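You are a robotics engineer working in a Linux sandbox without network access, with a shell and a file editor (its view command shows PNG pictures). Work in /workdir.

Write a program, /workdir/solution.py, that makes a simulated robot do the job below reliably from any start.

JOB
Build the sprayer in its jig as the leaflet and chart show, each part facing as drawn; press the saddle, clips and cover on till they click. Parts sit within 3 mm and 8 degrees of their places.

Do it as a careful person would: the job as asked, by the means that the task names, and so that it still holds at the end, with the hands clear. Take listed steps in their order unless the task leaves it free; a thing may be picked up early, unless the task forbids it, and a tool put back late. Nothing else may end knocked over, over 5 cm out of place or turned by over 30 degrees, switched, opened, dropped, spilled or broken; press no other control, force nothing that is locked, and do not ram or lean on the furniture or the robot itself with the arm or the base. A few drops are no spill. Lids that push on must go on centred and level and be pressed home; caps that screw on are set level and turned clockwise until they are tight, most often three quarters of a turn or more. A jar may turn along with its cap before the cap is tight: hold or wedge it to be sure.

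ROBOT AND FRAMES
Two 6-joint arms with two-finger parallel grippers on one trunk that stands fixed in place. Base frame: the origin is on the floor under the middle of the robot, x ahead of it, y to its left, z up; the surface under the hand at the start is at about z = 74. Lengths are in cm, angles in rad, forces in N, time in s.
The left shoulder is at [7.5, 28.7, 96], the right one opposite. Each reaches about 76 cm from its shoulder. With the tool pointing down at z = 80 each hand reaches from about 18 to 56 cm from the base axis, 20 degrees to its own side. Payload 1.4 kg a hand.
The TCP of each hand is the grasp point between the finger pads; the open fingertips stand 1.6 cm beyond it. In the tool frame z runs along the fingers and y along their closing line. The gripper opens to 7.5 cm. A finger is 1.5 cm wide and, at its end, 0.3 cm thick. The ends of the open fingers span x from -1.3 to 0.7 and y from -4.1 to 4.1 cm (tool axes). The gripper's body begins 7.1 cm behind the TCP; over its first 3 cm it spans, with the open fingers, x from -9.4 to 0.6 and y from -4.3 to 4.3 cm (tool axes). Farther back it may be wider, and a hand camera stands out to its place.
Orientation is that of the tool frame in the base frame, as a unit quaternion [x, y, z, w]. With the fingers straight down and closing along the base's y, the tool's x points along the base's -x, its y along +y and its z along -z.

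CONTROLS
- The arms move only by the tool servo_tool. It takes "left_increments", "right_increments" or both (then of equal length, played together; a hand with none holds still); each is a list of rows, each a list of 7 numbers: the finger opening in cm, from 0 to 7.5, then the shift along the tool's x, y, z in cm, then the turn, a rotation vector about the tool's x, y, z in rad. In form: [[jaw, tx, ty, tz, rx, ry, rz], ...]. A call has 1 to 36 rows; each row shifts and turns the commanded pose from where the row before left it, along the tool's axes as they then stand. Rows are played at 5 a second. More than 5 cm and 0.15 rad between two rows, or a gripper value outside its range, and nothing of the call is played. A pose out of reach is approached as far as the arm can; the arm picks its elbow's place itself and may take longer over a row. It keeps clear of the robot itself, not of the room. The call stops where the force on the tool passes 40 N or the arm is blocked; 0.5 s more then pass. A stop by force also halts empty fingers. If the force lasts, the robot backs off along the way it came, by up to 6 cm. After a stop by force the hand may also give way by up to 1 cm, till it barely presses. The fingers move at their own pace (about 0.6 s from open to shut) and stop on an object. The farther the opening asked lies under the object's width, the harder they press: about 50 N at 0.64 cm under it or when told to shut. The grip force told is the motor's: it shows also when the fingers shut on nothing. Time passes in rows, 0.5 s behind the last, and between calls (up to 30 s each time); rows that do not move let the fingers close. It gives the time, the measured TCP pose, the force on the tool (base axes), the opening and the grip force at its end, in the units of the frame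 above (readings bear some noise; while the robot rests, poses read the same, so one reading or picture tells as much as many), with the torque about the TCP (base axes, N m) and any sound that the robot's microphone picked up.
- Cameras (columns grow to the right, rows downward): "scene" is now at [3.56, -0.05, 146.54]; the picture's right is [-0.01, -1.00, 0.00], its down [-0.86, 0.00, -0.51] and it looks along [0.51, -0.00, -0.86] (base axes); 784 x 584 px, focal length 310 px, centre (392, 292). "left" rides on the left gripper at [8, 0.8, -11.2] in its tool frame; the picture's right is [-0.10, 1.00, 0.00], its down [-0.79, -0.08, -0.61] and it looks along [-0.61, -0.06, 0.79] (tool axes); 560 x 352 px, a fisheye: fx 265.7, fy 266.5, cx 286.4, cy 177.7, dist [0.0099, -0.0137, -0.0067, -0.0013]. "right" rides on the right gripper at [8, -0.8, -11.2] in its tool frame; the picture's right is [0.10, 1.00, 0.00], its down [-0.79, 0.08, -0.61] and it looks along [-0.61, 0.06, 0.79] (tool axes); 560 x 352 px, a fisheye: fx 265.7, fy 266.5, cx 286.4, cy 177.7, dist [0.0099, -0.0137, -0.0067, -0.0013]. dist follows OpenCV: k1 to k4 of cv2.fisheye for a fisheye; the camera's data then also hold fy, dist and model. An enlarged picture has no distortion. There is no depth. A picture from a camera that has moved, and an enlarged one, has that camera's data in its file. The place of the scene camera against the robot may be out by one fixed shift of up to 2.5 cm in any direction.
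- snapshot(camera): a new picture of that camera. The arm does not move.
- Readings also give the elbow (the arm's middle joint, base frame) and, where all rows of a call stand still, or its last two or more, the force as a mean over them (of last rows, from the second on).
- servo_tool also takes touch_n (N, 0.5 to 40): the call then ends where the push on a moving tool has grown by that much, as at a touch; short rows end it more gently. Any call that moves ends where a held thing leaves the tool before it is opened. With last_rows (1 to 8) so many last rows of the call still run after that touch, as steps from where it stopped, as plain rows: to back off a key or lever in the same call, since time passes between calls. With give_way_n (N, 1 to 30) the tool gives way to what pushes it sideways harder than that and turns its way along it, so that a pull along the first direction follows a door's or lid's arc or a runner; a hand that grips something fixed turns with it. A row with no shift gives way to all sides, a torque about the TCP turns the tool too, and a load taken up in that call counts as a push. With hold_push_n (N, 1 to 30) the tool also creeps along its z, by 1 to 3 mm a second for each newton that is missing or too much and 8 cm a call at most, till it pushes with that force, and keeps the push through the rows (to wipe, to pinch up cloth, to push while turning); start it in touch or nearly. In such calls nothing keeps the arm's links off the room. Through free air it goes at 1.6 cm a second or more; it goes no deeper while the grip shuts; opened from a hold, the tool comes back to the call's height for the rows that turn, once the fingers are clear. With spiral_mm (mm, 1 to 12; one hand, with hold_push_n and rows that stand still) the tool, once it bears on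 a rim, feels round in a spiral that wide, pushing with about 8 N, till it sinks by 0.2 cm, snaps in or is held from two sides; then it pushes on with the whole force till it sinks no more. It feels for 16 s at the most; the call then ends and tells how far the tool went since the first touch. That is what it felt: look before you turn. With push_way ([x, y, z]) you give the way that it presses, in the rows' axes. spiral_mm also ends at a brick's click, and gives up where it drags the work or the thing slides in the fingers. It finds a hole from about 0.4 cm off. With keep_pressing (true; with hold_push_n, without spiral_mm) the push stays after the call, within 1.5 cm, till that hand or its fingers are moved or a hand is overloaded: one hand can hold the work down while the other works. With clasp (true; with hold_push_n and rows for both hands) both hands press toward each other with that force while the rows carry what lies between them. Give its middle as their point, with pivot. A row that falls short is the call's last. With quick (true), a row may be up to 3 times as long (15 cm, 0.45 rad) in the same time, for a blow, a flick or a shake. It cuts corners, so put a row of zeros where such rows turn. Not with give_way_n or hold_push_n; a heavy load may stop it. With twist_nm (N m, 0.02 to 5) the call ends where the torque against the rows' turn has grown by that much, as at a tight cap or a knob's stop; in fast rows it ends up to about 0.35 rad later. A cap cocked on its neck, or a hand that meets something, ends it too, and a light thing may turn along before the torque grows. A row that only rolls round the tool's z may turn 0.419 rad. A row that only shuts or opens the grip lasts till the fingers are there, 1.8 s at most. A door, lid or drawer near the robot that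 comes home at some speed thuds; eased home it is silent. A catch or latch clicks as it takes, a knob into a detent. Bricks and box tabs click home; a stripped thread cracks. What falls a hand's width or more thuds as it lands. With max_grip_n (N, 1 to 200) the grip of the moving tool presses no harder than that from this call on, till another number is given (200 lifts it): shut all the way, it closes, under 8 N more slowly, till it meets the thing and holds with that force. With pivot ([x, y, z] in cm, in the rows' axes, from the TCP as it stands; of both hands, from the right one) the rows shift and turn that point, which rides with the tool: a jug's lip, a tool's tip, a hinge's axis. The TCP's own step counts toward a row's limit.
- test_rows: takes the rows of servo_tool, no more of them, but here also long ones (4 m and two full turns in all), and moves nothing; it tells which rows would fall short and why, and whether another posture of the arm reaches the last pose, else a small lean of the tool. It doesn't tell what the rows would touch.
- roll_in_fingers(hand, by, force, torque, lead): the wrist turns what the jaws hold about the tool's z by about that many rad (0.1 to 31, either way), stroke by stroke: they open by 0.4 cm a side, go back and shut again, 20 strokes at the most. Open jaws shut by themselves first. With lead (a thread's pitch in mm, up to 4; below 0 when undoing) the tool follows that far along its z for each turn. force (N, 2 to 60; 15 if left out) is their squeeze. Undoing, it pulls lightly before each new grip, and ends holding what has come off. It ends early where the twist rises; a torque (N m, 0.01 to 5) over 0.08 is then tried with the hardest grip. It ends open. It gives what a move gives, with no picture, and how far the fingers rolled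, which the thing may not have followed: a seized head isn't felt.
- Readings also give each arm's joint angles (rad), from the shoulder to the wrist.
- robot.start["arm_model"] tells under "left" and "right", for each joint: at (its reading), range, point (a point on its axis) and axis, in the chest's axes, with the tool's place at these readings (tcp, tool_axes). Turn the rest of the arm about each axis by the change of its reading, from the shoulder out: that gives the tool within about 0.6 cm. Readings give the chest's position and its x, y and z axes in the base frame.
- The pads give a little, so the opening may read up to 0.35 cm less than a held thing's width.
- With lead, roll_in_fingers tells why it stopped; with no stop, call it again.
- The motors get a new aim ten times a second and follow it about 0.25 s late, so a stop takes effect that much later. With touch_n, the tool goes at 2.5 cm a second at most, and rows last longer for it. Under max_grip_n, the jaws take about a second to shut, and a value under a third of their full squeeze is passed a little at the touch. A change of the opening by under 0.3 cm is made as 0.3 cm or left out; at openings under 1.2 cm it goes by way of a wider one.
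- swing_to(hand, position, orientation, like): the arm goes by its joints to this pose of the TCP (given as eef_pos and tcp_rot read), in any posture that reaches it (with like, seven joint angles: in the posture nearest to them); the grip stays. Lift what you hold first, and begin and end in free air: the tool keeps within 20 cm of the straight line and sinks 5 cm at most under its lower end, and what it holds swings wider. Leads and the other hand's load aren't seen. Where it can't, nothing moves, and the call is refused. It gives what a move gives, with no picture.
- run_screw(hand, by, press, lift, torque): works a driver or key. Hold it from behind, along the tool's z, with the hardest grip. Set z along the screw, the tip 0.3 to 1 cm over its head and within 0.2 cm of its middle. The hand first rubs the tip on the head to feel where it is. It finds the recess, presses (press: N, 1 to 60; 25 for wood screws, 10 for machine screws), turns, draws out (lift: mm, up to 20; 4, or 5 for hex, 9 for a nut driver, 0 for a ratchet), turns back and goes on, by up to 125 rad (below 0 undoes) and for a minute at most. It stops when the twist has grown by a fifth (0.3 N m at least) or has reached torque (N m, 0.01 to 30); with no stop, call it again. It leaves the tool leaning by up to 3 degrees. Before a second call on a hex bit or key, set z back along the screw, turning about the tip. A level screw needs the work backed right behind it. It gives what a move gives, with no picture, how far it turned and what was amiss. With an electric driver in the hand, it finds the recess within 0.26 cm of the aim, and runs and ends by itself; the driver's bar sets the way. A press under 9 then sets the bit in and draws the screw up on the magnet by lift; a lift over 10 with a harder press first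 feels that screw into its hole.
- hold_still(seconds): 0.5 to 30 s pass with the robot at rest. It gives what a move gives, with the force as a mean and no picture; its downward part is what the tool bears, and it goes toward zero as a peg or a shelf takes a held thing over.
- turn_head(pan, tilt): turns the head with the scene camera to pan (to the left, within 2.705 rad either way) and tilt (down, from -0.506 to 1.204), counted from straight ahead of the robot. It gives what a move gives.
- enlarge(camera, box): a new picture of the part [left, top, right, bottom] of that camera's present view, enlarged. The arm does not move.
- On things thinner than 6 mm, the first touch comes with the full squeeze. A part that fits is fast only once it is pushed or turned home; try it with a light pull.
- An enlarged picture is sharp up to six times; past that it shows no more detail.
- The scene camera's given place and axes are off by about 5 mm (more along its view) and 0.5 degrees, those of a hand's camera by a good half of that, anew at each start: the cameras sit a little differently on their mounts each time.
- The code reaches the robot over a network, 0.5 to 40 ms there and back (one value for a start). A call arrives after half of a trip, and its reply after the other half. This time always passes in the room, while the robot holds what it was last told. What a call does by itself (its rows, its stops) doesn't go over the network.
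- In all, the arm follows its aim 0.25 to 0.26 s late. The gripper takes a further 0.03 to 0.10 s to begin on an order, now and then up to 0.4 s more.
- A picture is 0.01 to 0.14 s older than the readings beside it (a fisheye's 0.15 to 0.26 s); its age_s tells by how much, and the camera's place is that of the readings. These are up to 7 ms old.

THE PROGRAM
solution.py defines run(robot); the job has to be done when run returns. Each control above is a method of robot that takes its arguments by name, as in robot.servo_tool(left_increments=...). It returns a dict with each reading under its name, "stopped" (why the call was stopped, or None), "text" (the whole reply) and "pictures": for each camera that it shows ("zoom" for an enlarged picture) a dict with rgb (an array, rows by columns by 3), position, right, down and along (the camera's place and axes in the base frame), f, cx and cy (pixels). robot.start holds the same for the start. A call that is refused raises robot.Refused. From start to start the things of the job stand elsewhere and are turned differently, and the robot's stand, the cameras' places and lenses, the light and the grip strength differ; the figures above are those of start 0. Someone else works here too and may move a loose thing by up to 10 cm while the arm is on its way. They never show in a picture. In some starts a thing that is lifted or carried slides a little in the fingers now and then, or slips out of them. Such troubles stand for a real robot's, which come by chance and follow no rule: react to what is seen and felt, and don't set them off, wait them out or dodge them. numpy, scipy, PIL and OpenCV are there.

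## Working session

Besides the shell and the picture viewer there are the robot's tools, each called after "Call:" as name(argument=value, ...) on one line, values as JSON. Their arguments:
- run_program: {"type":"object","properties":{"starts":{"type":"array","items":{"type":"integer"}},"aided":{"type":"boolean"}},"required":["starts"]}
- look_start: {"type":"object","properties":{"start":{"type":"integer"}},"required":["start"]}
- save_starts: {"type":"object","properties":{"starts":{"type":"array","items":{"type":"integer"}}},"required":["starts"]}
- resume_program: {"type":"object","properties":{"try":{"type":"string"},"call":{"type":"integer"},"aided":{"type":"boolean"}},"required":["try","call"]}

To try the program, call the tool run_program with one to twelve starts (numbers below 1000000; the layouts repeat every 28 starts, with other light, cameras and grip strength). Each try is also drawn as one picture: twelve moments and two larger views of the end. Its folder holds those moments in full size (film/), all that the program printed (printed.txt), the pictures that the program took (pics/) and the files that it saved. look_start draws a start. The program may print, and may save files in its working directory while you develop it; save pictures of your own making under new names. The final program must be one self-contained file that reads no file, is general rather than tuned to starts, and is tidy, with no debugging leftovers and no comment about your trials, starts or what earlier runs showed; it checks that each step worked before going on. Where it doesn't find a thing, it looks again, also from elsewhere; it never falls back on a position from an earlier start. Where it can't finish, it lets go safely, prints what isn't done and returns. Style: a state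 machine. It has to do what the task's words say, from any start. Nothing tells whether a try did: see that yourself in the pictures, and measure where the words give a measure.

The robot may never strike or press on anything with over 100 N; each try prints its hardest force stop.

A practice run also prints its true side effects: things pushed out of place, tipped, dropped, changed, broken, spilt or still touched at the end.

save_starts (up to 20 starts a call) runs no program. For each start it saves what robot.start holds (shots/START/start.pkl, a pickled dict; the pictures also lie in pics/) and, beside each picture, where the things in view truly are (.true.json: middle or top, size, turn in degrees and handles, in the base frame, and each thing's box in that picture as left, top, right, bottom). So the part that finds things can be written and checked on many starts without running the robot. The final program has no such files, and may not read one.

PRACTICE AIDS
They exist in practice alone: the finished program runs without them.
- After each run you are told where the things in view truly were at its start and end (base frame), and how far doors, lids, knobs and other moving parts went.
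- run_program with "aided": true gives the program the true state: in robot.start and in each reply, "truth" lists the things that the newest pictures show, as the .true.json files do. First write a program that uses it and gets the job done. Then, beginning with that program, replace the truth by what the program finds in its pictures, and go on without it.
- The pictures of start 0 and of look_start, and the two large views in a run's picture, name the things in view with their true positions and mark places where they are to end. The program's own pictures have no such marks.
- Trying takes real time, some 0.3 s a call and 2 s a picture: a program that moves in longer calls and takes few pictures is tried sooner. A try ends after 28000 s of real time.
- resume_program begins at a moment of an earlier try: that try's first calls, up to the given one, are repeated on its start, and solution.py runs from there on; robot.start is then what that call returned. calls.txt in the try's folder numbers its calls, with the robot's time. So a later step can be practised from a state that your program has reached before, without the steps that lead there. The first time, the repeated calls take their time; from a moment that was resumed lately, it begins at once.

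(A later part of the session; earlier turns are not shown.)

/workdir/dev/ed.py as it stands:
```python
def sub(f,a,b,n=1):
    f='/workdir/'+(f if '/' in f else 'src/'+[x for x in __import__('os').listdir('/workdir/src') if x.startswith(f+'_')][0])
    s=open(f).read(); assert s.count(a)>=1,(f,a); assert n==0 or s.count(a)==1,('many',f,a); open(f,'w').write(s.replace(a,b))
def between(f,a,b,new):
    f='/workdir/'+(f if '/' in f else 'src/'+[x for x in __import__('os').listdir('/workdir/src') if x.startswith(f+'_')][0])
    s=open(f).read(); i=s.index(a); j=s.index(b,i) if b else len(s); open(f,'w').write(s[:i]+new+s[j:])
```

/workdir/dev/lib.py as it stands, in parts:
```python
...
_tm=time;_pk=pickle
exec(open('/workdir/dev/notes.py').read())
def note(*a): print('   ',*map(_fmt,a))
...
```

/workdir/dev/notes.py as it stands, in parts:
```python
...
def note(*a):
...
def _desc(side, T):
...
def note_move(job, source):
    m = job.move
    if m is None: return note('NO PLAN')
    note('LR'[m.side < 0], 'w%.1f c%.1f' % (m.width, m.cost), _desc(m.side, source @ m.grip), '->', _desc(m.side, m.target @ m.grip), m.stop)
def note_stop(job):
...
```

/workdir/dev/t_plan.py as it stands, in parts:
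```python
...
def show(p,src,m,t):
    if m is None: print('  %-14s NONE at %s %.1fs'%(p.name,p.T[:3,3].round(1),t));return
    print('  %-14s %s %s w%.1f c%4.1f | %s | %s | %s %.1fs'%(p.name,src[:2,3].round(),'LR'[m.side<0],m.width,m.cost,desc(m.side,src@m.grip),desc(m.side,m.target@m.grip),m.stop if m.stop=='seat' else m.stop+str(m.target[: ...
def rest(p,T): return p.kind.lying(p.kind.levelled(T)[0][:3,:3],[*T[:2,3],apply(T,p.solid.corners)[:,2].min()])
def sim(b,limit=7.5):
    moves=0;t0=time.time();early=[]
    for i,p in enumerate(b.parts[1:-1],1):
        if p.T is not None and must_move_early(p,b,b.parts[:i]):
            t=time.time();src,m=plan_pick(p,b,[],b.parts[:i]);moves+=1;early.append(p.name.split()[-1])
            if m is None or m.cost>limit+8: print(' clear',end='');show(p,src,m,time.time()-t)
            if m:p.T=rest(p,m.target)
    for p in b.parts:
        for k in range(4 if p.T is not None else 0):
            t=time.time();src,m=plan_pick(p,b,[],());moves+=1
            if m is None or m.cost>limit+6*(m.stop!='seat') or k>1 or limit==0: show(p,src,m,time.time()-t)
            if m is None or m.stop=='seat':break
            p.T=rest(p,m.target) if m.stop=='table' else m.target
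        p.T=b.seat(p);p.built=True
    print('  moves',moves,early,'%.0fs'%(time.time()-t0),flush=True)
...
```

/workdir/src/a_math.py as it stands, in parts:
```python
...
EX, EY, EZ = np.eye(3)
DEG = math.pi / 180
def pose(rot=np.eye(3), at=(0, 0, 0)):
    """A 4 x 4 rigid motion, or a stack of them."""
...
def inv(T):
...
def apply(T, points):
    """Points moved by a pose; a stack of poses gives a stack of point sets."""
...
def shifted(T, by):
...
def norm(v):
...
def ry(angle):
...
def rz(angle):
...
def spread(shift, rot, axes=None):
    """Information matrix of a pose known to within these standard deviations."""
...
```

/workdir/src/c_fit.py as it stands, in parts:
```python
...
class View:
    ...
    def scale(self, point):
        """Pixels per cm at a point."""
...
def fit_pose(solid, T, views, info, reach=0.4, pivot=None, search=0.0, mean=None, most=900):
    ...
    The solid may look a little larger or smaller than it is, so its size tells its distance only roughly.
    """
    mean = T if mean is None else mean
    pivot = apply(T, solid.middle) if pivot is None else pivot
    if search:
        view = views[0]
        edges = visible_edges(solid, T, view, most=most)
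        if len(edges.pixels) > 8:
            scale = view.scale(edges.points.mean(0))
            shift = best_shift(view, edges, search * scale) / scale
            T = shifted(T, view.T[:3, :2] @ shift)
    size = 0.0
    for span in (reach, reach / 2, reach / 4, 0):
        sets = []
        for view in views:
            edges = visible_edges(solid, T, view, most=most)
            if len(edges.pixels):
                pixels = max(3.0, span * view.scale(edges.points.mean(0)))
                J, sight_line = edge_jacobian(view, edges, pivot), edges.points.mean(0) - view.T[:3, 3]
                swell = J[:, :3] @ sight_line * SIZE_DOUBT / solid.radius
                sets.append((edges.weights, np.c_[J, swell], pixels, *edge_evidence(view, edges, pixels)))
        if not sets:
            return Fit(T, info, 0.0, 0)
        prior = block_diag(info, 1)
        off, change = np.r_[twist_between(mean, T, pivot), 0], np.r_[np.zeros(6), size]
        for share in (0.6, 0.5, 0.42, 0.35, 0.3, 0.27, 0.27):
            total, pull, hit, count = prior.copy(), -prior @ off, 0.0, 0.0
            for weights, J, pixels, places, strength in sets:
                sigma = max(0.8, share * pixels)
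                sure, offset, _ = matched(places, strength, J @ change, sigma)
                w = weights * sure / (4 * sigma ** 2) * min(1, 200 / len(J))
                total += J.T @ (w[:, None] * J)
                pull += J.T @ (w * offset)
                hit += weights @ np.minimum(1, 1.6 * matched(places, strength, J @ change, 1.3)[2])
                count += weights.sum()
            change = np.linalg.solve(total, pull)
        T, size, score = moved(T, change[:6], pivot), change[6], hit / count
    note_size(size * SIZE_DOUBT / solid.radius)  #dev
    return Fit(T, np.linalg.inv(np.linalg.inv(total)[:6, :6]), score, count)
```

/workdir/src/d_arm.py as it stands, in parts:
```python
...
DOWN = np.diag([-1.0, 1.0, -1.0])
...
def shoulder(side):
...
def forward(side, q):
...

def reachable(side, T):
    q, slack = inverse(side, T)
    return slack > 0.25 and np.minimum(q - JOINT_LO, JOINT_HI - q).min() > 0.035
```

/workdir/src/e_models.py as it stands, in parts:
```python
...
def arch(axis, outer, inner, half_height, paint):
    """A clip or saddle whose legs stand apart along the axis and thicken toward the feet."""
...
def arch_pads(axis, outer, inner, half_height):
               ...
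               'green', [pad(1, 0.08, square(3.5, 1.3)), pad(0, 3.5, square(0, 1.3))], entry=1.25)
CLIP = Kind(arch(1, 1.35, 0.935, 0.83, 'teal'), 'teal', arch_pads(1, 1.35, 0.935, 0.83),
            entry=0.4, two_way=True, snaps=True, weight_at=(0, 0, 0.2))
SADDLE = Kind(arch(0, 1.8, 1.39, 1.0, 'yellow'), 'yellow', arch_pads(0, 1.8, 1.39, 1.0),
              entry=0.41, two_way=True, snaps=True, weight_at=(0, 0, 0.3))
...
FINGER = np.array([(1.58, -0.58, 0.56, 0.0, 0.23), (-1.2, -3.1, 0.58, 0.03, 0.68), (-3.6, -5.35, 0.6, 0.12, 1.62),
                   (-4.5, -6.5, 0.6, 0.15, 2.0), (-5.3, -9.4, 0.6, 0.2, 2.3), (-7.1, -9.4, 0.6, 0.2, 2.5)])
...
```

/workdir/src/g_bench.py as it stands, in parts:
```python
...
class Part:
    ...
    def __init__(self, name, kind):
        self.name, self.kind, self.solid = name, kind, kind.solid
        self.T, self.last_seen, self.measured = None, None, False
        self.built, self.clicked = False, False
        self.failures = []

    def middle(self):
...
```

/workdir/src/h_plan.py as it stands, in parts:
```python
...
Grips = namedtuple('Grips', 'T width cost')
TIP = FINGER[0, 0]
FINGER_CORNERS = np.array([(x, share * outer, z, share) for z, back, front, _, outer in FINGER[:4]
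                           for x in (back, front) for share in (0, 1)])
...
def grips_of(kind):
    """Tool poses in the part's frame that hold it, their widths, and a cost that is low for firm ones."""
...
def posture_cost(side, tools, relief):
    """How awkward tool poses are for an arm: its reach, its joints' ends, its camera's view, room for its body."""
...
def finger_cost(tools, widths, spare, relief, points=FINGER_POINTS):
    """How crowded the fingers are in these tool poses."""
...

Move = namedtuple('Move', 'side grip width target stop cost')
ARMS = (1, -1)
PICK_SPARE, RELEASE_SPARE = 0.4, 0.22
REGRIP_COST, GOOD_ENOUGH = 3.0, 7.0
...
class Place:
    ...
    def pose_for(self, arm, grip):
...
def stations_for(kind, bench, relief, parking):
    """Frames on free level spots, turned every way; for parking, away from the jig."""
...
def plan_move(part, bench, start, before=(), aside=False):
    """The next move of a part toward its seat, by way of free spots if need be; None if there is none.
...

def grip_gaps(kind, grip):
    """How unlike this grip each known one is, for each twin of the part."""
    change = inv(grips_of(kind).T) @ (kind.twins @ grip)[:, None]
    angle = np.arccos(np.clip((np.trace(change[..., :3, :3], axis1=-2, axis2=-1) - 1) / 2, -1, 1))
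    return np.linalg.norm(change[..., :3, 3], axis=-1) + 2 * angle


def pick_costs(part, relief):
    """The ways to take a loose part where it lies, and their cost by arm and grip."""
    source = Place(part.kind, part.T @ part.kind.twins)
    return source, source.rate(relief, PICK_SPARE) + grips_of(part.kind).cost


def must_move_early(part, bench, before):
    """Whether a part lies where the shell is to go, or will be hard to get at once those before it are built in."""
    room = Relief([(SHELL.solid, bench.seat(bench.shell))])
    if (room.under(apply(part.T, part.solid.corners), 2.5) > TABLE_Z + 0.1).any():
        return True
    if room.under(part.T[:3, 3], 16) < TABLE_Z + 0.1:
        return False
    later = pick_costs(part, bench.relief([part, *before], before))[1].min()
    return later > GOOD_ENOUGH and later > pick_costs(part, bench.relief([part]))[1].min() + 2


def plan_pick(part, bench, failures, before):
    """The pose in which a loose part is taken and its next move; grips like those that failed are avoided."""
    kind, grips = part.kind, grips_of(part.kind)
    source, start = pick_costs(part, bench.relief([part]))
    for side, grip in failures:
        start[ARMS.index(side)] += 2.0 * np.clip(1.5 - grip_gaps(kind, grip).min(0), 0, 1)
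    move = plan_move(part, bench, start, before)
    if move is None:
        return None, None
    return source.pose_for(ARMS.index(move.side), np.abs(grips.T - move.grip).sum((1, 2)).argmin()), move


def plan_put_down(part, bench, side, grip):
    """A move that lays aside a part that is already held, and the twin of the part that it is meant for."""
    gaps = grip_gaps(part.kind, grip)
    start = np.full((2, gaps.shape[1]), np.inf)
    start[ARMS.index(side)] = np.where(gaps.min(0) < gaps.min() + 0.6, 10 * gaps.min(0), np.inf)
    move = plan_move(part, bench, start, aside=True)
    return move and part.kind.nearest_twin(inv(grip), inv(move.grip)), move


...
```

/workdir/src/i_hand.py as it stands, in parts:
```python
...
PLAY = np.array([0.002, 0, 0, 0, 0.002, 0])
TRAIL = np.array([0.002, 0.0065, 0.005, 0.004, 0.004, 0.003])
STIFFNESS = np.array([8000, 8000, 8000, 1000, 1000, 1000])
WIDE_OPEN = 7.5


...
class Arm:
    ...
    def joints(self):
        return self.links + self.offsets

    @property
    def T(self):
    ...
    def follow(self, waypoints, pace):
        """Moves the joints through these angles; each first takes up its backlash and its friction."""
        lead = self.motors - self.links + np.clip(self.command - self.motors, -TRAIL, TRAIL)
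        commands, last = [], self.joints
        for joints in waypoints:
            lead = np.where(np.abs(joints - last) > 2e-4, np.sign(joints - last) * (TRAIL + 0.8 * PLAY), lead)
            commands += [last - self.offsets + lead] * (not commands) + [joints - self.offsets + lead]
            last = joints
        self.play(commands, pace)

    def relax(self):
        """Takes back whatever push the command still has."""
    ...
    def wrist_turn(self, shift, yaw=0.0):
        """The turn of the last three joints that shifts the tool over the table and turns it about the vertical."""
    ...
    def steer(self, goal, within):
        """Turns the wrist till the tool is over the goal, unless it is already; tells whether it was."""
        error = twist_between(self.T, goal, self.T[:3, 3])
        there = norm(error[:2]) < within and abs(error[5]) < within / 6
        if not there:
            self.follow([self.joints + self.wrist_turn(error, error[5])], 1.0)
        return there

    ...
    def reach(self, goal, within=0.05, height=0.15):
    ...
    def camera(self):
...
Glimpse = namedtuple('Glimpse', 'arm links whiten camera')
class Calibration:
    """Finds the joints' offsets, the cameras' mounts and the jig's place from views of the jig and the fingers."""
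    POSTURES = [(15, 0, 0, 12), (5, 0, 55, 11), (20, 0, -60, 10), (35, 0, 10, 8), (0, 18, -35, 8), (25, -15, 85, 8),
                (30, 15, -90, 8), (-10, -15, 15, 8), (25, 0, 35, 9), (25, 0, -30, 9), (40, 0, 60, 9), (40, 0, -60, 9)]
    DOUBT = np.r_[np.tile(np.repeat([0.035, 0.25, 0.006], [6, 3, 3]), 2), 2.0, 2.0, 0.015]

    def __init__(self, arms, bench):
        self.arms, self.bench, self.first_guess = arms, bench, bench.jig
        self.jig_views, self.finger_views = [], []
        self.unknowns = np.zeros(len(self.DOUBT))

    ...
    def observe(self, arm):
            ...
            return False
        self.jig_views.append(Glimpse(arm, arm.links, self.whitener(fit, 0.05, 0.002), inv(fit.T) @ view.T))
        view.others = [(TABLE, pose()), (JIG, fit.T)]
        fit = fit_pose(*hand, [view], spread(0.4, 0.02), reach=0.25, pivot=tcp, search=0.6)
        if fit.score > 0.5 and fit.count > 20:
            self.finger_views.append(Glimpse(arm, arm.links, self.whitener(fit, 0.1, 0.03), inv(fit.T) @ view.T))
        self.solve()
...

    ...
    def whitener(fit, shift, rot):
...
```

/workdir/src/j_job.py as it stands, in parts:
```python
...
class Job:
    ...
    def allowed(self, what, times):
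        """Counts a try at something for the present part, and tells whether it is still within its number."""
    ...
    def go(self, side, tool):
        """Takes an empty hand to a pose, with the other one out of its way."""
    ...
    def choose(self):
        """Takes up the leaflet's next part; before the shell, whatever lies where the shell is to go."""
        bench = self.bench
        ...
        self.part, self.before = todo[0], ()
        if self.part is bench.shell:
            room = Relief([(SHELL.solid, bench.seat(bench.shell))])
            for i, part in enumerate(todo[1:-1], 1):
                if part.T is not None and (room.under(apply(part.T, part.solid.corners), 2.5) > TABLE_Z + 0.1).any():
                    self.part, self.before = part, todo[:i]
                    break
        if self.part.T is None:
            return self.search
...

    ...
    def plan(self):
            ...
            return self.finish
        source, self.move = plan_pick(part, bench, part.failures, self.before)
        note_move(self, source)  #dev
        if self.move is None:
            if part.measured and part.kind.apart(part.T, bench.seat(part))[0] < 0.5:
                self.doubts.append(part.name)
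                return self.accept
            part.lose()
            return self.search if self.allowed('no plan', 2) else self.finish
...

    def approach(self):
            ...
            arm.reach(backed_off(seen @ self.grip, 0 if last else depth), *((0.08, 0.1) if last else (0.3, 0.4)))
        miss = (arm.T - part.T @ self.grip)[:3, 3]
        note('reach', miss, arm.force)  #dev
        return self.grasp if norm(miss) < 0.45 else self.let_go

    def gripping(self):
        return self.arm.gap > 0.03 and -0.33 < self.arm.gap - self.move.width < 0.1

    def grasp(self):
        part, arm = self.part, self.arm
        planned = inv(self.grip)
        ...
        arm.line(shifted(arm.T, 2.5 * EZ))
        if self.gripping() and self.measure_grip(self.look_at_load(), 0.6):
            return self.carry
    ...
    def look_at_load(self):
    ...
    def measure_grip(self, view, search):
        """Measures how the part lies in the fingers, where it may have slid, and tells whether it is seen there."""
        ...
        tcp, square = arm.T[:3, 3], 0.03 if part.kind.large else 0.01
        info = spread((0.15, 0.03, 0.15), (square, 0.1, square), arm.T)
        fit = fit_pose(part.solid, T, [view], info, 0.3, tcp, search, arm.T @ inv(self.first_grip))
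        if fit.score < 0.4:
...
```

```bash
cd /workdir/dev; python3 tr.py 024_start1 781 812 | cut -c1-90; awk '/^781 /{f=1} /^813 /{f=0} f' ../runs/024_start1/log.txt | cut -c1-110
```

```text
781 servo  l rows17 p[45.98, 9.42, 81.96] F[-1.4, -0.1, 0.3] gap2.42
784 servo  l rows5 p[46.09, 9.71, 80.69] F[-4.4, 1.9, 2.1] gap2.39
785 servo  l rows2 p[46.1, 9.62, 80.79] F[-0.3, -0.2, 0.4] gap2.42
786 servo  l rows2 p[46.12, 9.53, 80.86] F[3.3, -1.1, -0.3] gap2.39
787 servo  l rows2 p[46.1, 9.6, 80.85] F[-1.6, 0.1, 0.5] gap2.39
788 servo  l rows2 p[46.1, 9.6, 80.85] F[-0.7, 1.2, -0.6] gap2.39
790 servo  l rows2 p[46.09, 9.47, 80.95] F[2.0, -1.7, -0.9] gap2.39
791 servo  l rows2 p[46.06, 9.48, 81.19] F[-1.0, -0.4, 0.3] gap2.39
792 servo  l rows2 p[46.0, 9.5, 80.75] F[-2.4, 0.7, -0.3] gap2.39
793 servo  l rows2 p[45.96, 9.38, 80.74] F[0.3, -0.4, 2.0] gap2.39
794 servo  l rows2 p[46.02, 9.36, 81.03] F[-1.2, 1.2, -0.9] gap2.39
796 servo  l rows2 p[45.98, 9.35, 81.28] F[-0.9, 0.2, -0.5] gap2.39
797 servo  l rows2 p[46.03, 9.44, 80.85] F[0.7, -0.5, 0.3] gap2.39
798 servo  l rows2 p[45.98, 9.28, 81.09] F[2.3, 1.1, -0.6] gap2.39
799 servo  l rows2 p[45.94, 9.48, 81.15] F[-0.6, 0.0, -0.5] gap2.39
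800 servo  l rows2 p[46.1, 9.42, 81.37] F[0.2, -0.2, -0.4] gap2.39
802 servo  l rows2 p[46.11, 9.64, 80.92] F[1.2, -0.5, 0.1] gap2.39
803 servo  l rows2 p[45.94, 9.58, 81.04] F[-4.9, 1.4, -1.1] gap2.39
804 servo  l rows2 p[45.99, 9.55, 81.05] F[-1.1, 0.6, -0.6] gap2.39
805 servo  l rows2 p[45.99, 9.55, 81.05] F[-1.5, 0.3, -0.3] gap2.39
806 servo  l rows2 p[45.99, 9.55, 81.05] F[-0.5, -0.5, -0.1] gap2.39
807 servo  l rows5 p[46.01, 9.42, 80.74] F[0.8, -0.8, -0.7] gap2.39
808 servo  l rows2 p[45.73, 9.43, 80.72] F[-6.3, 3.4, -0.4] gap2.39
809 servo  l rows6 p[45.91, 9.43, 80.69] F[-1.0, 0.5, 1.4] gap2.39
810 servo  l rows5 p[45.88, 9.4, 80.65] F[0.2, -0.2, 1.8] gap2.39
811 servo  l rows3 p[45.87, 9.4, 80.43] F[1.2, -1.1, 3.2] gap2.39
812 servo  l rows3 p[45.86, 9.39, 80.4] F[0.5, -0.1, 5.0] gap2.39
781 t=1129 real=1176 align near cell clip
    782 held 0.68 [0.004 0.002 -0.012] [0.00 -0.30 -0.10] n137 s-0.2%
    783 base 0.70 [0.08 0.18 0.08] [-0.10 0.40 -0.50] n762 s-0.0%
    align [-0.07 0.05 -1.19] [-0.21 0.73 -0.43]
    789 held 0.70 [-0.018 -0.002 0.043] [0.20 -0.70 -0.20] n125 s0.1%
    789 base 0.72 [-0.09 -0.11 0.03] [-0.00 0.10 -0.10] n263 s-0.0%
    align [-0.22 -0.08 -0.00] [0.64 0.64 -0.12]
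    795 held 0.72 [0.003 0.000 -0.008] [0.000 -0.000 0.000] n126 s-0.0%
    795 base 0.70 [-0.013 0.015 0.016] [0.00 0.00 -0.10] n269 s-0.0%
    align [-0.19 0.04 -0.17] [0.28 -0.18 0.08]
    801 held 0.76 [-0.001 -0.000 -0.002] [-0.00 -0.10 -0.00] n126 s-0.0%
    801 base 0.70 [0.007 -0.003 0.018] [-0.00 0.00 0.10] n315 s-0.0%
    align [-0.22 0.09 -0.50] [0.10 0.10 0.54]
806 t=1150 real=1203 insert near cell clip
      step [-0.08 0.06 0.60] [-6.30 3.40 -0.40]
      step [0.07 0.00 0.57] [-1.00 0.50 1.40]
      step [0.06 0.01 0.53] [0.20 -0.20 1.80]
      push [0.05 0.01 0.31] [1.20 -1.10 3.20]
      push [0.05 0.01 0.27] [0.50 -0.10 5.00]
    813 held 0.73 [-0.039 0.006 0.032] [-0.40 -1.20 -0.20] n122 s0.3%
    813 base 0.65 [0.21 0.02 -0.04] [0.00 -0.10 -0.10] n289 s0.0%
    inserted rise 0.00 [-0.15 -0.02 0.28]
```

```bash
cd /workdir/dev; python3 - <<'E'
from ed import *
# sag and jig scale
sub('d',"def reachable(",'''def sag(side, q):
    """By how much the links hang under the motors' angles; it is the shoulder that gives under the arm's weight."""
    lever = np.linalg.norm((apply(forward(side, q), (-3, 0, -12)) - shoulder(side))[..., :2], axis=-1)
    return np.multiply.outer(lever - 40, (0, 2.3e-4, 0, 0, 0, 0))


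def reachable(''')
sub('i',"        return self.links + self.offsets\n","        return self.links + sag(self.side, self.links) + self.offsets\n")
sub('i',"""        commands, last = [], self.joints
        for joints in waypoints:
            lead = np.where(np.abs(joints - last) > 2e-4, np.sign(joints - last) * (TRAIL + 0.8 * PLAY), lead)
            commands += [last - self.offsets + lead] * (not commands) + [joints - self.offsets + lead]
            last = joints
""","""        commands, last = [], self.links
        for links in waypoints - self.offsets - sag(self.side, waypoints - self.offsets):
            lead = np.where(np.abs(links - last) > 2e-4, np.sign(links - last) * (TRAIL + 0.8 * PLAY), lead)
            commands += [last + lead] * (not commands) + [links + lead]
            last = links
""")
sub('i',"self.follow([self.joints + self.wrist_turn(error, error[5])], 1.0)","self.follow((self.joints + self.wrist_turn(error, error[5]))[None], 1.0)")
sub('i',"""        self.jig_views.append(Glimpse(arm, arm.links, self.whitener(fit, 0.05, 0.002), inv(fit.T) @ view.T))
""","""        links, camera = arm.joints - arm.offsets, inv(fit.T) @ view.T
        camera[:3, 3] *= self.JIG_SCALE
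        self.jig_views.append(Glimpse(arm, links, self.whitener(fit, 0.05, 0.002), camera))
""")
sub('i',"Glimpse(arm, arm.links, self.whitener(fit, 0.1","Glimpse(arm, links, self.whitener(fit, 0.1")
sub('i',"    DOUBT = np.r_[np.tile","    JIG_SCALE = 0.993\n    DOUBT = np.r_[np.tile")
# score tolerance
sub('c',"""                pixels = max(3.0, span * view.scale(edges.points.mean(0)))
""","""                scale = view.scale(edges.points.mean(0))
                pixels, close = max(3.0, span * scale, 0.06 * scale), max(1.3, 0.027 * scale)
""")
sub('c',"np.c_[J, swell], pixels, *edge","np.c_[J, swell], pixels, close, *edge")
sub('c',"for weights, J, pixels, places, strength in sets","for weights, J, pixels, close, places, strength in sets")
sub('c',"J @ change, 1.3)[2])","J @ change, close)[2])")
# arches
sub('e',"arch(1, 1.35, 0.935, 0.83, 'teal'), 'teal', arch_pads(1, 1.35, 0.935, 0.83)","arch(1, 1.36, 0.945, 0.84, 'teal'), 'teal', arch_pads(1, 1.36, 0.945, 0.84)")
sub('e',"arch(0, 1.8, 1.39, 1.0, 'yellow'), 'yellow', arch_pads(0, 1.8, 1.39, 1.0)","arch(0, 1.81, 1.4, 1.01, 'yellow'), 'yellow', arch_pads(0, 1.81, 1.4, 1.01)")
# rough grips
sub('h',"Move = namedtuple('Move', 'side grip width target stop cost')","Move = namedtuple('Move', 'side grip width target stop cost rough', defaults=[False])")
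sub('h',"later > GOOD_ENOUGH and later > pick_costs(part, bench.relief([part]))[1].min() + 2","later > 5 and later >= pick_costs(part, bench.relief([part]))[1].min() + 1.5")
between('h',"def plan_pick(","def plan_put_down",'''def plan_fetch(part, bench, before):
    """A move that takes a part across its middle, however it is turned, and sets it down on a free spot."""
    kind, relief = part.kind, bench.relief([part])
    corners = apply(part.T, kind.body.corners)
    foot = np.r_[part.middle()[:2], corners[:, 2].min()]
    heights = np.arange(0.1, max(0.15, np.ptp(corners[:, 2]) - 0.5), 0.15)
    yaw, tilt, height = (a.ravel() for a in np.meshgrid(np.arange(48) * np.pi / 24, np.arange(-21, 58, 3) * DEG, heights))
    rots = rz(yaw) @ ry(-tilt) @ DOWN
    tips = rots @ (FINGER[0, 1], 0, TIP)
    tips[:, 2] = np.minimum(tips[:, 2], rots[:, 2] @ (FINGER[0, 2], 0, TIP))
    spans = (corners - foot) @ rots[:, :, 1].T
    widths = np.round(np.ptp(spans, axis=0) + 0.2, 1)
    tools = pose(rots, foot + height[:, None] * EZ - tips + rots[:, :, 1] * (spans.max(0) + spans.min(0))[:, None] / 2)
    axis = np.abs(part.T[2, :3]).argmin() if kind.round_axis is None else kind.round_axis
    skew = np.arcsin(np.abs(rots[:, :, 1] @ part.T[:3, axis]).clip(0, 1))
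    own = (8 * np.minimum(skew, np.pi / 2 - skew) ** 2 + 1.5 * height + np.where(widths < WIDE_OPEN - 0.3, 0, np.inf)
           + finger_cost(tools, widths, PICK_SPARE, relief))
    stations = stations_for(kind, bench, bench.relief([part], before), True)
    targets, moves = stations @ shifted(part.T, -foot), []
    for side in ARMS if len(stations) else ():
        costs = own + posture_cost(side, tools, relief)
        for other, grip in part.failures:
            costs += 2.0 * (other == side) * np.clip(1.5 - unlike(tools, part.T @ grip), 0, 1)
        for k in np.argsort(costs)[:min(12, np.isfinite(costs).sum())]:
            grip = inv(part.T) @ tools[k]
            there = (posture_cost(side, targets @ grip, relief) + np.linspace(0, 2, len(targets))
                     + finger_cost(targets @ grip, widths[[k] * len(targets)], PICK_SPARE, relief))
            moves.append(Move(side, grip, widths[k], targets[there.argmin()], 'table', costs[k] + there.min(), True))
    return min((move for move in moves if np.isfinite(move.cost)), key=lambda move: move.cost, default=None)


def plan_pick(part, bench, before):
    """The pose in which a loose part is taken and its next move; grips like those that failed are avoided."""
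    kind, grips = part.kind, grips_of(part.kind)
    source, start = pick_costs(part, bench.relief([part]))
    for side, grip in part.failures:
        start[ARMS.index(side)] += 2.0 * np.clip(1.5 - grip_gaps(kind, grip).min(0), 0, 1)
    move = plan_move(part, bench, start, before)
    if move is None:
        return part.T, None if kind.large else plan_fetch(part, bench, before)
    return source.pose_for(ARMS.index(move.side), np.abs(grips.T - move.grip).sum((1, 2)).argmin()), move


''')
between('h',"def grip_gaps(","def pick_costs",'''def unlike(A, B):
    """How far poses are from others, with a radian counted as 2 cm."""
    change = inv(A) @ B
    angle = np.arccos(np.clip((np.trace(change[..., :3, :3], axis1=-2, axis2=-1) - 1) / 2, -1, 1))
    return np.linalg.norm(change[..., :3, 3], axis=-1) + 2 * angle


def grip_gaps(kind, grip):
    """How unlike this grip each known one is, for each twin of the part."""
    return unlike(grips_of(kind).T, (kind.twins @ grip)[:, None])


''')
sub('i',"WIDE_OPEN = 7.5\n","")
sub('h',"TIP = FINGER[0, 0]\n","TIP, WIDE_OPEN = FINGER[0, 0], 7.5\n")
sub('j',"plan_pick(part, bench, part.failures, self.before)","plan_pick(part, bench, self.before)")
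sub('dev/t_plan.py',"plan_pick(p,b,[],","plan_pick(p,b,",0)
sub('dev/t_plan.py',"m.stop+str(","m.stop+'R'*m.rough+str(")
sub('dev/t_plan.py',"if m is None or m.cost>limit+6","if m is None or m.rough or m.cost>limit+6")
sub('dev/t_plan.py',"if m is None or m.cost>limit+8","if m is None or m.rough or m.cost>limit+8")
sub('dev/notes.py',"_desc(m.side, m.target @ m.grip), m.stop)","_desc(m.side, m.target @ m.grip), m.stop + ' ROUGH' * m.rough)")
# job
between('j',"        if self.part is bench.shell:\n            room","        if self.part.T is None:",'''        if self.part is bench.shell:
            for i, part in enumerate(todo[1:-1], 1):
                if part.T is not None and not part.stays and must_move_early(part, bench, todo[:i]):
                    self.part, self.before = part, todo[:i]
                    break
''')
sub('j',"before the shell, whatever lies where the shell is to go.","before the shell, those that have to be moved early.")
sub('g',"self.built, self.clicked = False, False","self.built, self.clicked, self.stays = False, False, False")
sub('j',"""        if self.move is None:
            if part.measured""","""        if self.move is None:
            if self.before and not self.allowed('no early plan', 1):
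                part.stays = True
                return self.choose
            if part.measured""")
sub('j',"""        return self.arm.gap > 0.03 and -0.33 < self.arm.gap - self.move.width < 0.1
""","""        least = 0 if self.move.rough else self.move.width - (0.5 if self.part.kind.snaps else 0.33)
        return max(least, 0.03) < self.arm.gap < self.move.width + 0.1
""")
sub('j',"if self.gripping() and self.measure_grip(self.look_at_load(), 0.6):","if self.gripping() and (self.measure_grip(self.look_at_load(), 0.6) or self.move.rough):")
sub('j',"""        info = spread((0.15, 0.03, 0.15), (square, 0.1, square), arm.T)
""","""        info = spread(0.3, 0.2) if self.move.rough else spread((0.15, 0.03, 0.15), (square, 0.1, square), arm.T)
""")
sub('j',"""        miss = (arm.T - part.T @ self.grip)[:3, 3]
        note('reach', miss, arm.force)  #dev
""","""        miss = (arm.T - part.T @ self.grip)[:3, 3]
        note('reach', miss, arm.force)  #dev
        if 0.15 < miss[2] < 0.55 and norm(miss[:2]) > 0.15:
            arm.relax()
            part.T = shifted(part.T, miss[2] * EZ)
            arm.reach(shifted(part.T @ self.grip, 0.1 * EZ), 0.08, 0.15)
            miss = (arm.T - part.T @ self.grip)[:3, 3]
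            note('reach again', miss, arm.force)  #dev
""")
E
export OMP_NUM_THREADS=1 OPENBLAS_NUM_THREADS=1; (timeout 560 python3 t_plan.py 9 3 9 10 12 > /tmp/p1.txt 2>&1 &  timeout 560 python3 t_plan.py 9 11 16 18 > /tmp/p2.txt 2>&1; wait); cat /tmp/p1.txt /tmp/p2.txt
```

```text
bench 3 [45. -4.]
  lamp board     [29. 30.] R w3.4 c11.2 | t45 az  94 r 0 sl 2.2 | t45 az  90 r 0 sl 8.3 | seat 1.1s
  moves 19 ['cell'] 27s
bench 9 [55.  7.]
 clear  motor saddle   [72. 16.] L w2.7 c 3.8 | t45 az -15 r 0 sl 2.0 | t45 az  45 r 0 sl18.1 | tableR[38. 12.] 0.8s
  moves 19 ['clip', 'saddle'] 15s
bench 10 [51.  2.]
 clear  motor saddle   [67. 10.] L w2.5 c 4.0 | t42 az -53 r 0 sl 1.3 | t42 az -53 r 0 sl32.6 | tableR[36. 23.] 0.7s
  moves 22 ['pump', 'cell', 'saddle'] 24s
bench 12 [57.  9.]
 clear  motor saddle   [64. 17.] L w3.6 c18.0 | t38 az  40 r 0 sl 1.5 | t38 az-120 r 0 sl 8.3 | table[39. -4.] 0.6s
  moves 19 ['saddle'] 16s
bench 11 [61.  3.]
 clear  near cell clip [ 68. -16.] R w2.2 c 3.7 | t45 az -22 r 0 sl 2.4 | t45 az -22 r 0 sl26.7 | tableR[ 43. -20.] 0.8s
  motor saddle   [41. 22.] L w3.6 c15.9 | t 0 az  10 r 0 sl13.8 | t 0 az-135 r 0 sl 5.3 | table[44.  0.] 0.7s
  motor saddle   [54. -5.] L w1.2 c 4.6 | t38 az  -0 r 0 sl 4.8 | t38 az  -0 r 0 sl 1.4 | seat 0.2s
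  moves 23 ['filter', 'clip'] 26s
bench 16 [63. -3.]
 clear  water pump     NONE at [73.2  6.6 78.9] 1.5s
  water pump     NONE at [73.2  6.6 78.9] 1.5s
  moves 23 ['pump', 'clip'] 19s
bench 18 [56.  5.]
 clear  motor saddle   [63. 17.] L w3.6 c20.9 | t38 az  40 r 0 sl 2.0 | t39 az  75 r11 sl 3.4 | table[57. 23.] 0.6s
  moves 21 ['pump', 'cell', 'saddle'] 24s
```

Call:
run_program(starts=[2,3,4,9,10,16], aided=true)

```text
start 2: the program ran to its end; ended at 1059 s after 750 calls; force stops 0; side effects: none; picture: runs/025_start2/film.png
truly, at the start (base frame, cm): lower shell middle [61.5, 35.3, 75.8], turned -95.0 degrees; pump motor middle [45.7, 53.0, 75.3], turned -138.0 degrees; water pump middle [61.2, 13.8, 76.3], turned -102.0 degrees; inline filter middle [56.6, -3.3, 75.9], turned -108.0 degrees; inlet valve middle [45.7, 32.8, 75.8], turned 32.0 degrees; lamp board middle [40.1, 34.1, 76.4], turned -87.0 degrees; brass jet middle [40.2, 1.7, 74.8], turned -85.0 degrees; battery cell middle [46.2, -2.6, 75.9], turned -76.0 degrees; control board middle [43.3, -23.8, 76.1], turned -90.0 degrees; charging board middle [45.9, -30.0, 76.1], turned -90.0 degrees; trigger switch middle [46.5, -16.6, 75.9], turned 116.0 degrees; motor saddle middle [37.4, -7.8, 74.6], turned 38.0 degrees; cell clip middle [36.0, -35.3, 74.6], turned -5.0 degrees; cell clip middle [53.9, -15.3, 74.6], turned -41.0 degrees; vented cover middle [61.5, -33.5, 75.3], turned -82.0 degrees; kitting board middle [43.3, -28.5, 75.0], turned -90.0 degrees
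truly, at the end (base frame, cm): lower shell middle [55.9, 1.9, 77.3], turned -90.0 degrees; pump motor middle [61.9, 8.3, 78.0], turned -90.0 degrees; water pump middle [61.9, 3.7, 78.1], turned -91.0 degrees; inline filter middle [62.0, -0.4, 78.0], turned -90.0 degrees; inlet valve middle [61.1, -4.1, 78.2], turned -92.0 degrees; lamp board middle [61.8, -6.1, 78.0], turned -90.0 degrees; brass jet middle [61.9, -7.8, 78.0], turned -90.0 degrees; battery cell middle [52.8, 9.5, 78.2], turned -90.0 degrees; control board middle [48.3, 0.7, 76.2], turned -92.0 degrees; charging board middle [47.7, 6.7, 78.0], turned -90.0 degrees; trigger switch middle [58.1, 6.0, 78.3], turned -91.0 degrees; motor saddle middle [37.4, -7.8, 74.6], turned 38.0 degrees; cell clip middle [36.0, -35.3, 74.6], turned -5.0 degrees; cell clip middle [60.6, -19.5, 74.6], turned -37.0 degrees; vented cover middle [61.5, -33.5, 75.3], turned -82.0 degrees; kitting board middle [42.9, 31.7, 75.0], turned -87.0 degrees
Not done: control board, far cell clip, near cell clip, motor saddle, vented cover
calls 750 sim 1058.9 real 1246

start 3: the program ran to its end; ended at 1774 s after 1208 calls; force stops 0; side effects: none; picture: runs/025_start3/film.png
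truly, at the start (base frame, cm): lower shell middle [56.0, 19.8, 75.8], turned -97.0 degrees; pump motor middle [49.7, 42.2, 75.3], turned 25.0 degrees; water pump middle [28.3, -9.4, 75.3], turned -134.0 degrees; inline filter middle [63.5, -5.6, 74.9], turned -103.0 degrees; inlet valve middle [37.8, 33.1, 75.5], turned -8.0 degrees; lamp board middle [28.9, 30.3, 76.4], turned -86.0 degrees; brass jet middle [27.6, 33.4, 75.6], turned -21.0 degrees; battery cell middle [45.0, -7.4, 75.9], turned -145.0 degrees; control board middle [33.9, -30.8, 76.1], turned -90.0 degrees; charging board middle [36.5, -36.9, 76.1], turned -90.0 degrees; trigger switch middle [29.9, -54.0, 75.1], turned 134.0 degrees; motor saddle middle [30.2, 8.6, 74.6], turned 171.0 degrees; cell clip middle [26.2, -35.3, 74.6], turned -113.0 degrees; cell clip middle [55.8, -21.6, 74.6], turned 49.0 degrees; vented cover middle [54.1, -36.1, 75.3], turned -89.0 degrees; kitting board middle [33.9, -35.4, 75.0], turned -90.0 degrees
truly, at the end (base frame, cm): lower shell middle [45.8, -2.9, 77.3], turned -90.0 degrees; pump motor middle [51.7, 3.5, 78.0], turned -92.0 degrees; water pump middle [51.7, -1.1, 78.1], turned -90.0 degrees; inline filter middle [51.9, -5.2, 78.0], turned -90.0 degrees; inlet valve middle [51.0, -8.9, 78.2], turned -90.0 degrees; lamp board middle [51.8, -10.9, 78.0], turned -89.0 degrees; brass jet middle [51.7, -12.7, 77.9], turned -91.0 degrees; control board middle [42.8, -2.0, 78.0], turned -90.0 degrees; charging board middle [37.5, 1.7, 78.0], turned -90.0 degrees; trigger switch middle [47.9, 1.1, 78.3], turned -90.0 degrees; motor saddle middle [51.8, 3.8, 78.6], turned 89.0 degrees; cell clip middle [44.0, 4.6, 78.5], turned 91.0 degrees; vented cover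 middle [45.8, -2.9, 79.3], turned -90.0 degrees; kitting board middle [33.8, -35.4, 75.0], turned -91.0 degrees; kitting board middle [31.6, 28.0, 75.0], turned -86.0 degrees
The sprayer is built.
calls 1208 sim 1774.4 real 2043

start 4: the program ran to its end; ended at 924 s after 634 calls; force stops 0; side effects: none; picture: runs/025_start4/film.png
truly, at the start (base frame, cm): lower shell middle [63.4, 36.1, 75.8], turned -98.0 degrees; pump motor middle [44.8, 49.5, 76.1], turned -85.0 degrees; water pump middle [35.0, 43.2, 75.3], turned -90.0 degrees; inline filter middle [52.5, -1.4, 75.9], turned -26.0 degrees; inlet valve middle [48.4, 56.1, 75.0], turned -163.0 degrees; lamp board middle [40.7, 40.0, 76.4], turned -90.0 degrees; brass jet middle [42.7, 57.1, 74.8], turned 17.0 degrees; battery cell middle [53.9, 10.9, 75.9], turned -89.0 degrees; control board middle [41.7, -19.8, 76.1], turned -83.0 degrees; charging board middle [45.0, -25.5, 76.1], turned -83.0 degrees; trigger switch middle [34.9, -26.5, 74.3], turned -110.0 degrees; motor saddle middle [49.1, 36.2, 75.0], turned -52.0 degrees; cell clip middle [39.2, -43.0, 74.6], turned 71.0 degrees; cell clip middle [44.3, -3.3, 75.2], turned -44.0 degrees; vented cover middle [63.2, -25.5, 75.3], turned -83.0 degrees; kitting board middle [43.3, 37.5, 75.0], turned -90.0 degrees
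truly, at the end (base frame, cm): lower shell middle [55.8, 7.0, 77.3], turned -91.0 degrees; pump motor middle [61.8, 13.3, 78.0], turned -91.0 degrees; water pump middle [61.8, 8.7, 78.1], turned -90.0 degrees; inline filter middle [61.6, 4.6, 78.0], turned -90.0 degrees; inlet valve middle [60.9, 0.9, 78.2], turned -91.0 degrees; lamp board middle [61.6, -1.1, 78.0], turned -92.0 degrees; brass jet middle [61.5, -2.8, 77.9], turned -92.0 degrees; battery cell middle [35.3, 9.6, 74.9], turned -161.0 degrees; control board middle [41.7, -19.8, 76.1], turned -83.0 degrees; charging board middle [45.0, -25.5, 76.1], turned -83.0 degrees; trigger switch middle [41.8, 29.0, 75.1], turned -30.0 degrees; motor saddle middle [49.1, 36.2, 75.0], turned -52.0 degrees; cell clip middle [39.2, -43.0, 74.6], turned 71.0 degrees; cell clip middle [44.3, -3.3, 75.2], turned -44.0 degrees; vented cover middle [63.2, -25.5, 75.3], turned -83.0 degrees; kitting board middle [43.3, 37.5, 75.0], turned -90.0 degrees
Not done: trigger switch, battery cell, charging board, control board, far cell clip, near cell clip, motor saddle, vented cover
calls 634 sim 924.5 real 1054

start 9: the program ran to its end; ended at 1244 s after 908 calls; force stops 0; side effects: none; picture: runs/025_start9/film.png
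truly, at the start (base frame, cm): lower shell middle [62.2, 39.6, 75.8], turned -99.0 degrees; pump motor middle [44.8, 29.2, 76.1], turned -57.0 degrees; water pump middle [35.8, 42.5, 75.3], turned -7.0 degrees; inline filter middle [36.8, 51.2, 74.9], turned -84.0 degrees; inlet valve middle [33.8, 30.3, 75.0], turned -148.0 degrees; lamp board middle [41.3, 44.4, 76.4], turned -91.0 degrees; brass jet middle [45.3, 22.2, 74.8], turned -158.0 degrees; battery cell middle [46.3, -41.8, 74.9], turned 98.0 degrees; control board middle [43.0, -19.0, 76.1], turned -91.0 degrees; charging board middle [45.5, -25.3, 76.1], turned -91.0 degrees; trigger switch middle [37.3, -7.2, 75.1], turned -179.0 degrees; motor saddle middle [71.6, 16.5, 74.6], turned 83.0 degrees; cell clip middle [56.2, 8.2, 75.6], turned 147.0 degrees; cell clip middle [37.1, -3.6, 74.6], turned -169.0 degrees; vented cover middle [60.8, -23.3, 75.3], turned -97.0 degrees; kitting board middle [42.9, -23.7, 75.0], turned -91.0 degrees
truly, at the end (base frame, cm): lower shell middle [55.8, 7.1, 77.3], turned -90.0 degrees; pump motor middle [61.8, 13.4, 78.0], turned -90.0 degrees; water pump middle [61.8, 8.9, 78.1], turned -89.0 degrees; inline filter middle [61.8, 4.8, 78.0], turned -90.0 degrees; inlet valve middle [61.0, 1.1, 78.2], turned -90.0 degrees; lamp board middle [61.8, -0.9, 78.0], turned -90.0 degrees; brass jet middle [61.7, -2.7, 77.9], turned -90.0 degrees; battery cell middle [52.5, 14.5, 78.2], turned -90.0 degrees; control board middle [48.5, 5.7, 76.2], turned -93.0 degrees; charging board middle [47.5, 11.8, 78.0], turned -90.0 degrees; trigger switch middle [57.9, 11.0, 78.3], turned -90.0 degrees; motor saddle middle [38.7, 5.0, 74.6], turned 118.0 degrees; cell clip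 middle [38.6, 12.4, 74.6], turned -180.0 degrees; cell clip middle [37.1, -3.6, 74.6], turned -169.0 degrees; vented cover middle [60.8, -23.3, 75.3], turned -97.0 degrees; kitting board middle [43.9, 41.9, 75.0], turned -91.0 degrees
Not done: control board, far cell clip, near cell clip, motor saddle, vented cover
calls 908 sim 1243.9 real 1436

start 10: the program ran to its end; ended at 3150 s after 2202 calls; force stops 0; side effects: none; picture: runs/025_start10/film.png
truly, at the start (base frame, cm): lower shell middle [59.5, 35.4, 75.8], turned -99.0 degrees; pump motor middle [34.3, 12.6, 75.3], turned 162.0 degrees; water pump middle [61.8, 12.9, 76.3], turned -81.0 degrees; inline filter middle [47.3, 51.3, 74.9], turned -13.0 degrees; inlet valve middle [38.3, 55.0, 75.0], turned 13.0 degrees; lamp board middle [34.9, 33.5, 76.4], turned -88.0 degrees; brass jet middle [46.5, -1.3, 75.8], turned 129.0 degrees; battery cell middle [61.5, 1.8, 75.9], turned -134.0 degrees; control board middle [39.5, -26.7, 76.1], turned -92.0 degrees; charging board middle [41.9, -32.9, 76.1], turned -92.0 degrees; trigger switch middle [34.1, -33.0, 75.9], turned 160.0 degrees; motor saddle middle [66.8, 9.9, 74.6], turned -148.0 degrees; cell clip middle [52.3, -24.2, 74.6], turned 50.0 degrees; cell clip middle [36.7, -13.5, 74.6], turned 171.0 degrees; vented cover middle [58.5, -40.2, 75.3], turned 95.0 degrees; kitting board middle [37.6, 31.1, 75.0], turned -88.0 degrees
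truly, at the end (base frame, cm): lower shell middle [50.9, 2.0, 77.3], turned -90.0 degrees; pump motor middle [56.9, 8.4, 78.0], turned -90.0 degrees; water pump middle [56.9, 3.8, 78.1], turned -90.0 degrees; inline filter middle [56.8, -0.3, 78.0], turned -90.0 degrees; inlet valve middle [56.1, -4.0, 78.2], turned -90.0 degrees; lamp board middle [56.8, -5.9, 78.0], turned -90.0 degrees; brass jet middle [56.8, -7.8, 77.9], turned -90.0 degrees; battery cell middle [47.7, 9.5, 78.2], turned -90.0 degrees; control board middle [47.9, 3.0, 78.0], turned -90.0 degrees; charging board middle [42.7, 6.8, 78.0], turned -90.0 degrees; trigger switch middle [53.1, 6.0, 78.3], turned 89.0 degrees; motor saddle middle [56.9, 8.7, 78.7], turned 90.0 degrees; cell clip middle [46.2, 9.6, 78.5], turned 91.0 degrees; cell clip middle [49.2, 9.5, 78.5], turned 91.0 degrees; vented cover middle [58.5, -40.2, 75.3], turned 95.0 degrees; kitting board middle [37.6, 31.3, 75.0], turned -88.0 degrees
Not done: motor saddle, vented cover
calls 2202 sim 3149.6 real 3588

start 16: the program ran to its end; ended at 438 s after 233 calls; force stops 0; side effects: none; picture: runs/025_start16/film.png
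truly, at the start (base frame, cm): lower shell middle [66.3, 29.5, 75.8], turned -90.0 degrees; pump motor middle [50.4, 41.5, 75.8], turned -112.0 degrees; water pump middle [73.4, 6.8, 75.9], turned 41.0 degrees; inline filter middle [44.6, 47.7, 74.9], turned 67.0 degrees; inlet valve middle [52.6, 20.1, 75.8], turned -110.0 degrees; lamp board middle [45.7, 30.0, 76.4], turned -90.0 degrees; brass jet middle [69.1, 14.9, 74.8], turned 54.0 degrees; battery cell middle [43.9, -12.7, 74.9], turned -115.0 degrees; control board middle [48.3, -28.8, 76.1], turned -90.0 degrees; charging board middle [50.9, -35.0, 76.1], turned -90.0 degrees; trigger switch middle [54.8, -34.4, 75.1], turned 115.0 degrees; motor saddle middle [44.4, 7.8, 74.6], turned 128.0 degrees; cell clip middle [49.1, -54.1, 74.6], turned 102.0 degrees; cell clip middle [56.4, -6.3, 75.6], turned -88.0 degrees; vented cover middle [66.3, -34.0, 75.3], turned -90.0 degrees; kitting board middle [48.3, -33.5, 75.0], turned -90.0 degrees
truly, at the end (base frame, cm): lower shell middle [60.8, -3.1, 77.3], turned -90.0 degrees; pump motor middle [50.4, 41.5, 75.8], turned -112.0 degrees; water pump middle [73.4, 6.8, 75.9], turned 41.0 degrees; inline filter middle [44.6, 47.7, 74.9], turned 67.0 degrees; inlet valve middle [52.6, 20.1, 75.8], turned -110.0 degrees; lamp board middle [45.7, 30.0, 76.4], turned -90.0 degrees; brass jet middle [69.1, 14.9, 74.8], turned 54.0 degrees; battery cell middle [43.9, -12.7, 74.9], turned -115.0 degrees; control board middle [48.3, -28.8, 76.1], turned -90.0 degrees; charging board middle [50.9, -35.0, 76.1], turned -90.0 degrees; trigger switch middle [54.8, -34.4, 75.1], turned 115.0 degrees; motor saddle middle [44.4, 7.8, 74.6], turned 128.0 degrees;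 cell clip middle [49.1, -54.1, 74.6], turned 102.0 degrees; cell clip middle [43.1, -0.7, 74.6], turned -57.0 degrees; vented cover middle [66.3, -34.0, 75.3], turned -90.0 degrees; kitting board middle [48.3, -33.5, 75.0], turned -90.0 degrees
Not done: water pump, pump motor, inlet valve, inline filter, brass jet, lamp board, trigger switch, battery cell, charging board, control board, far cell clip, near cell clip, motor saddle, vented cover
calls 233 sim 437.5 real 546
```

```bash
cd /workdir; python3 dev/sum.py 025; sort -n /tmp/mem.txt | tail -1; sort -k2 -n /tmp/mem.txt | tail -1
```

```text
025_start10 ['2201', 't=3145', 'real=3586', 'finish'] grasp:pumpx3 grasp:shellx9 insert:shellx9 mend:shellx8 press:shellx3 lay_aside:shellx4 recover:shellx3 search:shellx2 let_go:shell let_go:pumpx2 search:pump let_go:filter grasp:boardx5 let_go:board insert:boardx4 let_go:cell mend:clip let_go:saddlex2 recover:saddle search:saddlex6
    L w2.9 c3.8 [65.33 12.03 76.13] t39 az-45 r0 sl1.9 -> [46.99 31.03 76.13] t39 az-45 r0 sl20.2 table ROUGH
    STOPPED Stopped(None) gap 1.41 [1.00 -0.10 -1.50]
    STOPPED Stopped(None) gap 1.41 [0.70 1.20 -1.50]
    STOPPED Stopped(None) gap 2.31 [1.70 -0.30 0.60]
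    FINAL lamp board [0.14 0.32 0.03] yaw 0 tilt 0
    REPLY 2827.70 stopped in row 4 (left hand): the arm was blocked (hand on something outside); the commanded pose is now the measured one ['stops so far', 'pictur
    STOPPED Stopped('stopped in row 4 (left hand): the arm was blocked (hand on something outside); the commanded pose is now the measured one') gap 0.00 [-2.60 2.1
025_start16 ['232', 't=430', 'real=542', 'finish'] search:pumpx8
    R w1.9 c1.2 [55.81 -7.93 77.23] t21 az90 r0 sl3.0 -> [42.01 -2.02 76.23] t21 az120 r0 sl8.0 table ROUGH
025_start2 ['749', 't=1053', 'real=1242', 'finish'] let_go:motor grasp:boardx5 let_go:boardx2 insert:boardx3 lay_aside:switch lay_aside:board search:boardx8
    R w5.3 c1.4 [47.44 0.01 77.15] t24 az98 r0 sl4.8 -> [41.47 -44.92 76.22] t24 az-113 r0 sl14.6 table ROUGH
    R w1.4 c1.8 [46.15 1.00 76.98] t24 az15 r0 sl7.9 -> [39.83 -46.17 76.07] t24 az15 r0 sl20.2 table ROUGH
    L w2.3 c2.0 [46.26 0.70 77.12] t24 az30 r0 sl5.7 -> [54.92 22.53 76.22] t24 az30 r0 sl8.4 table ROUGH
    L w5.3 c2.2 [47.28 1.99 76.97] t9 az-90 r0 sl3.1 -> [55.96 23.82 76.05] t9 az-90 r0 sl3.0 table ROUGH
    R w5.3 c2.3 [47.32 1.14 76.98] t21 az97 r0 sl6.9 -> [40.98 -46.03 76.08] t21 az97 r0 sl7.1 table ROUGH
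    L w1.3 c2.6 [46.15 1.30 76.98] t24 az-0 r0 sl8.7 -> [54.83 23.13 76.07] t24 az-0 r0 sl9.8 table ROUGH
    L w2.9 c2.9 [47.56 1.52 76.95] t6 az38 r0 sl4.7 -> [56.04 23.43 76.03] t6 az68 r0 sl4.4 table ROUGH
025_start3 ['1207', 't=1768', 'real=2039', 'finish'] grasp:filterx3 let_go:filter lay_aside:jet insert:boardx3 let_go:switch let_go:board grasp:clipx7 insert:clipx3 mend:clipx3 press:clipx3 let_go:clip mend:saddlex2 press:saddlex3 recover:saddlex2 search:saddlex3 let_go:saddle grasp:coverx4 recover:cover search:cover lay_aside:coverx2
    REPLY 1363.40 stopped in row 5 (left hand): the arm was blocked (hand on something outside); the commanded pose is now the measured one ['stops so far', 'pictur
    STOPPED Stopped('stopped in row 5 (left hand): the arm was blocked (hand on something outside); the commanded pose is now the measured one') gap 0.00 [1.80 -0.8
    REPLY 1503.60 stopped in row 7 (left hand): the arm was blocked (hand on something outside); the commanded pose is now the measured one ['stops so far', 'pictur
    STOPPED Stopped('stopped in row 7 (left hand): the arm was blocked (hand on something outside); the commanded pose is now the measured one') gap 0.00 [1.00 -0.7
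    REPLY 1596.80 stopped in row 6 (right hand): the held thing left the tool; the commanded pose is now the measured one ['stops so far', 'pictures'] ['stops so fa
    STOPPED Stopped('stopped in row 6 (right hand): the held thing left the tool; the commanded pose is now the measured one') gap 0.00 [-0.30 -0.50 -0.20]
025_start4 ['633', 't=917', 'real=1050', 'finish'] search:pump let_go:pumpx2 grasp:jetx3 let_go:jet lay_aside:jet grasp:switchx3 let_go:switch search:switchx5 mend:switchx2
    FINAL pump motor [-0.10 0.20 0.04] yaw 0 tilt 22
    L w2.4 c8.0 [58.13 6.59 78.83] t33 az-75 r0 sl1.9 -> [37.60 20.29 77.83] t33 az-75 r0 sl24.4 table ROUGH
    NO PLAN
    NO PLAN
    NO PLAN
025_start9 ['907', 't=1239', 'real=1433', 'finish'] insert:boardx5 lay_aside:cell lay_aside:boardx3 search:boardx8
    L w2.7 c3.9 [69.84 17.51 76.10] t42 az-15 r0 sl1.4 -> [36.72 4.25 76.10] t42 az30 r0 sl16.4 table ROUGH
    R w6.3 c1.0 [46.07 4.87 77.25] t18 az68 r0 sl3.1 -> [39.60 -42.96 76.23] t18 az68 r0 sl17.3 table ROUGH
    L w6.6 c1.3 [46.70 6.37 76.99] t0 az180 r0 sl5.5 -> [39.23 21.53 75.83] t0 az180 r0 sl19.5 table ROUGH
1398 0.91
1122 2.98
```

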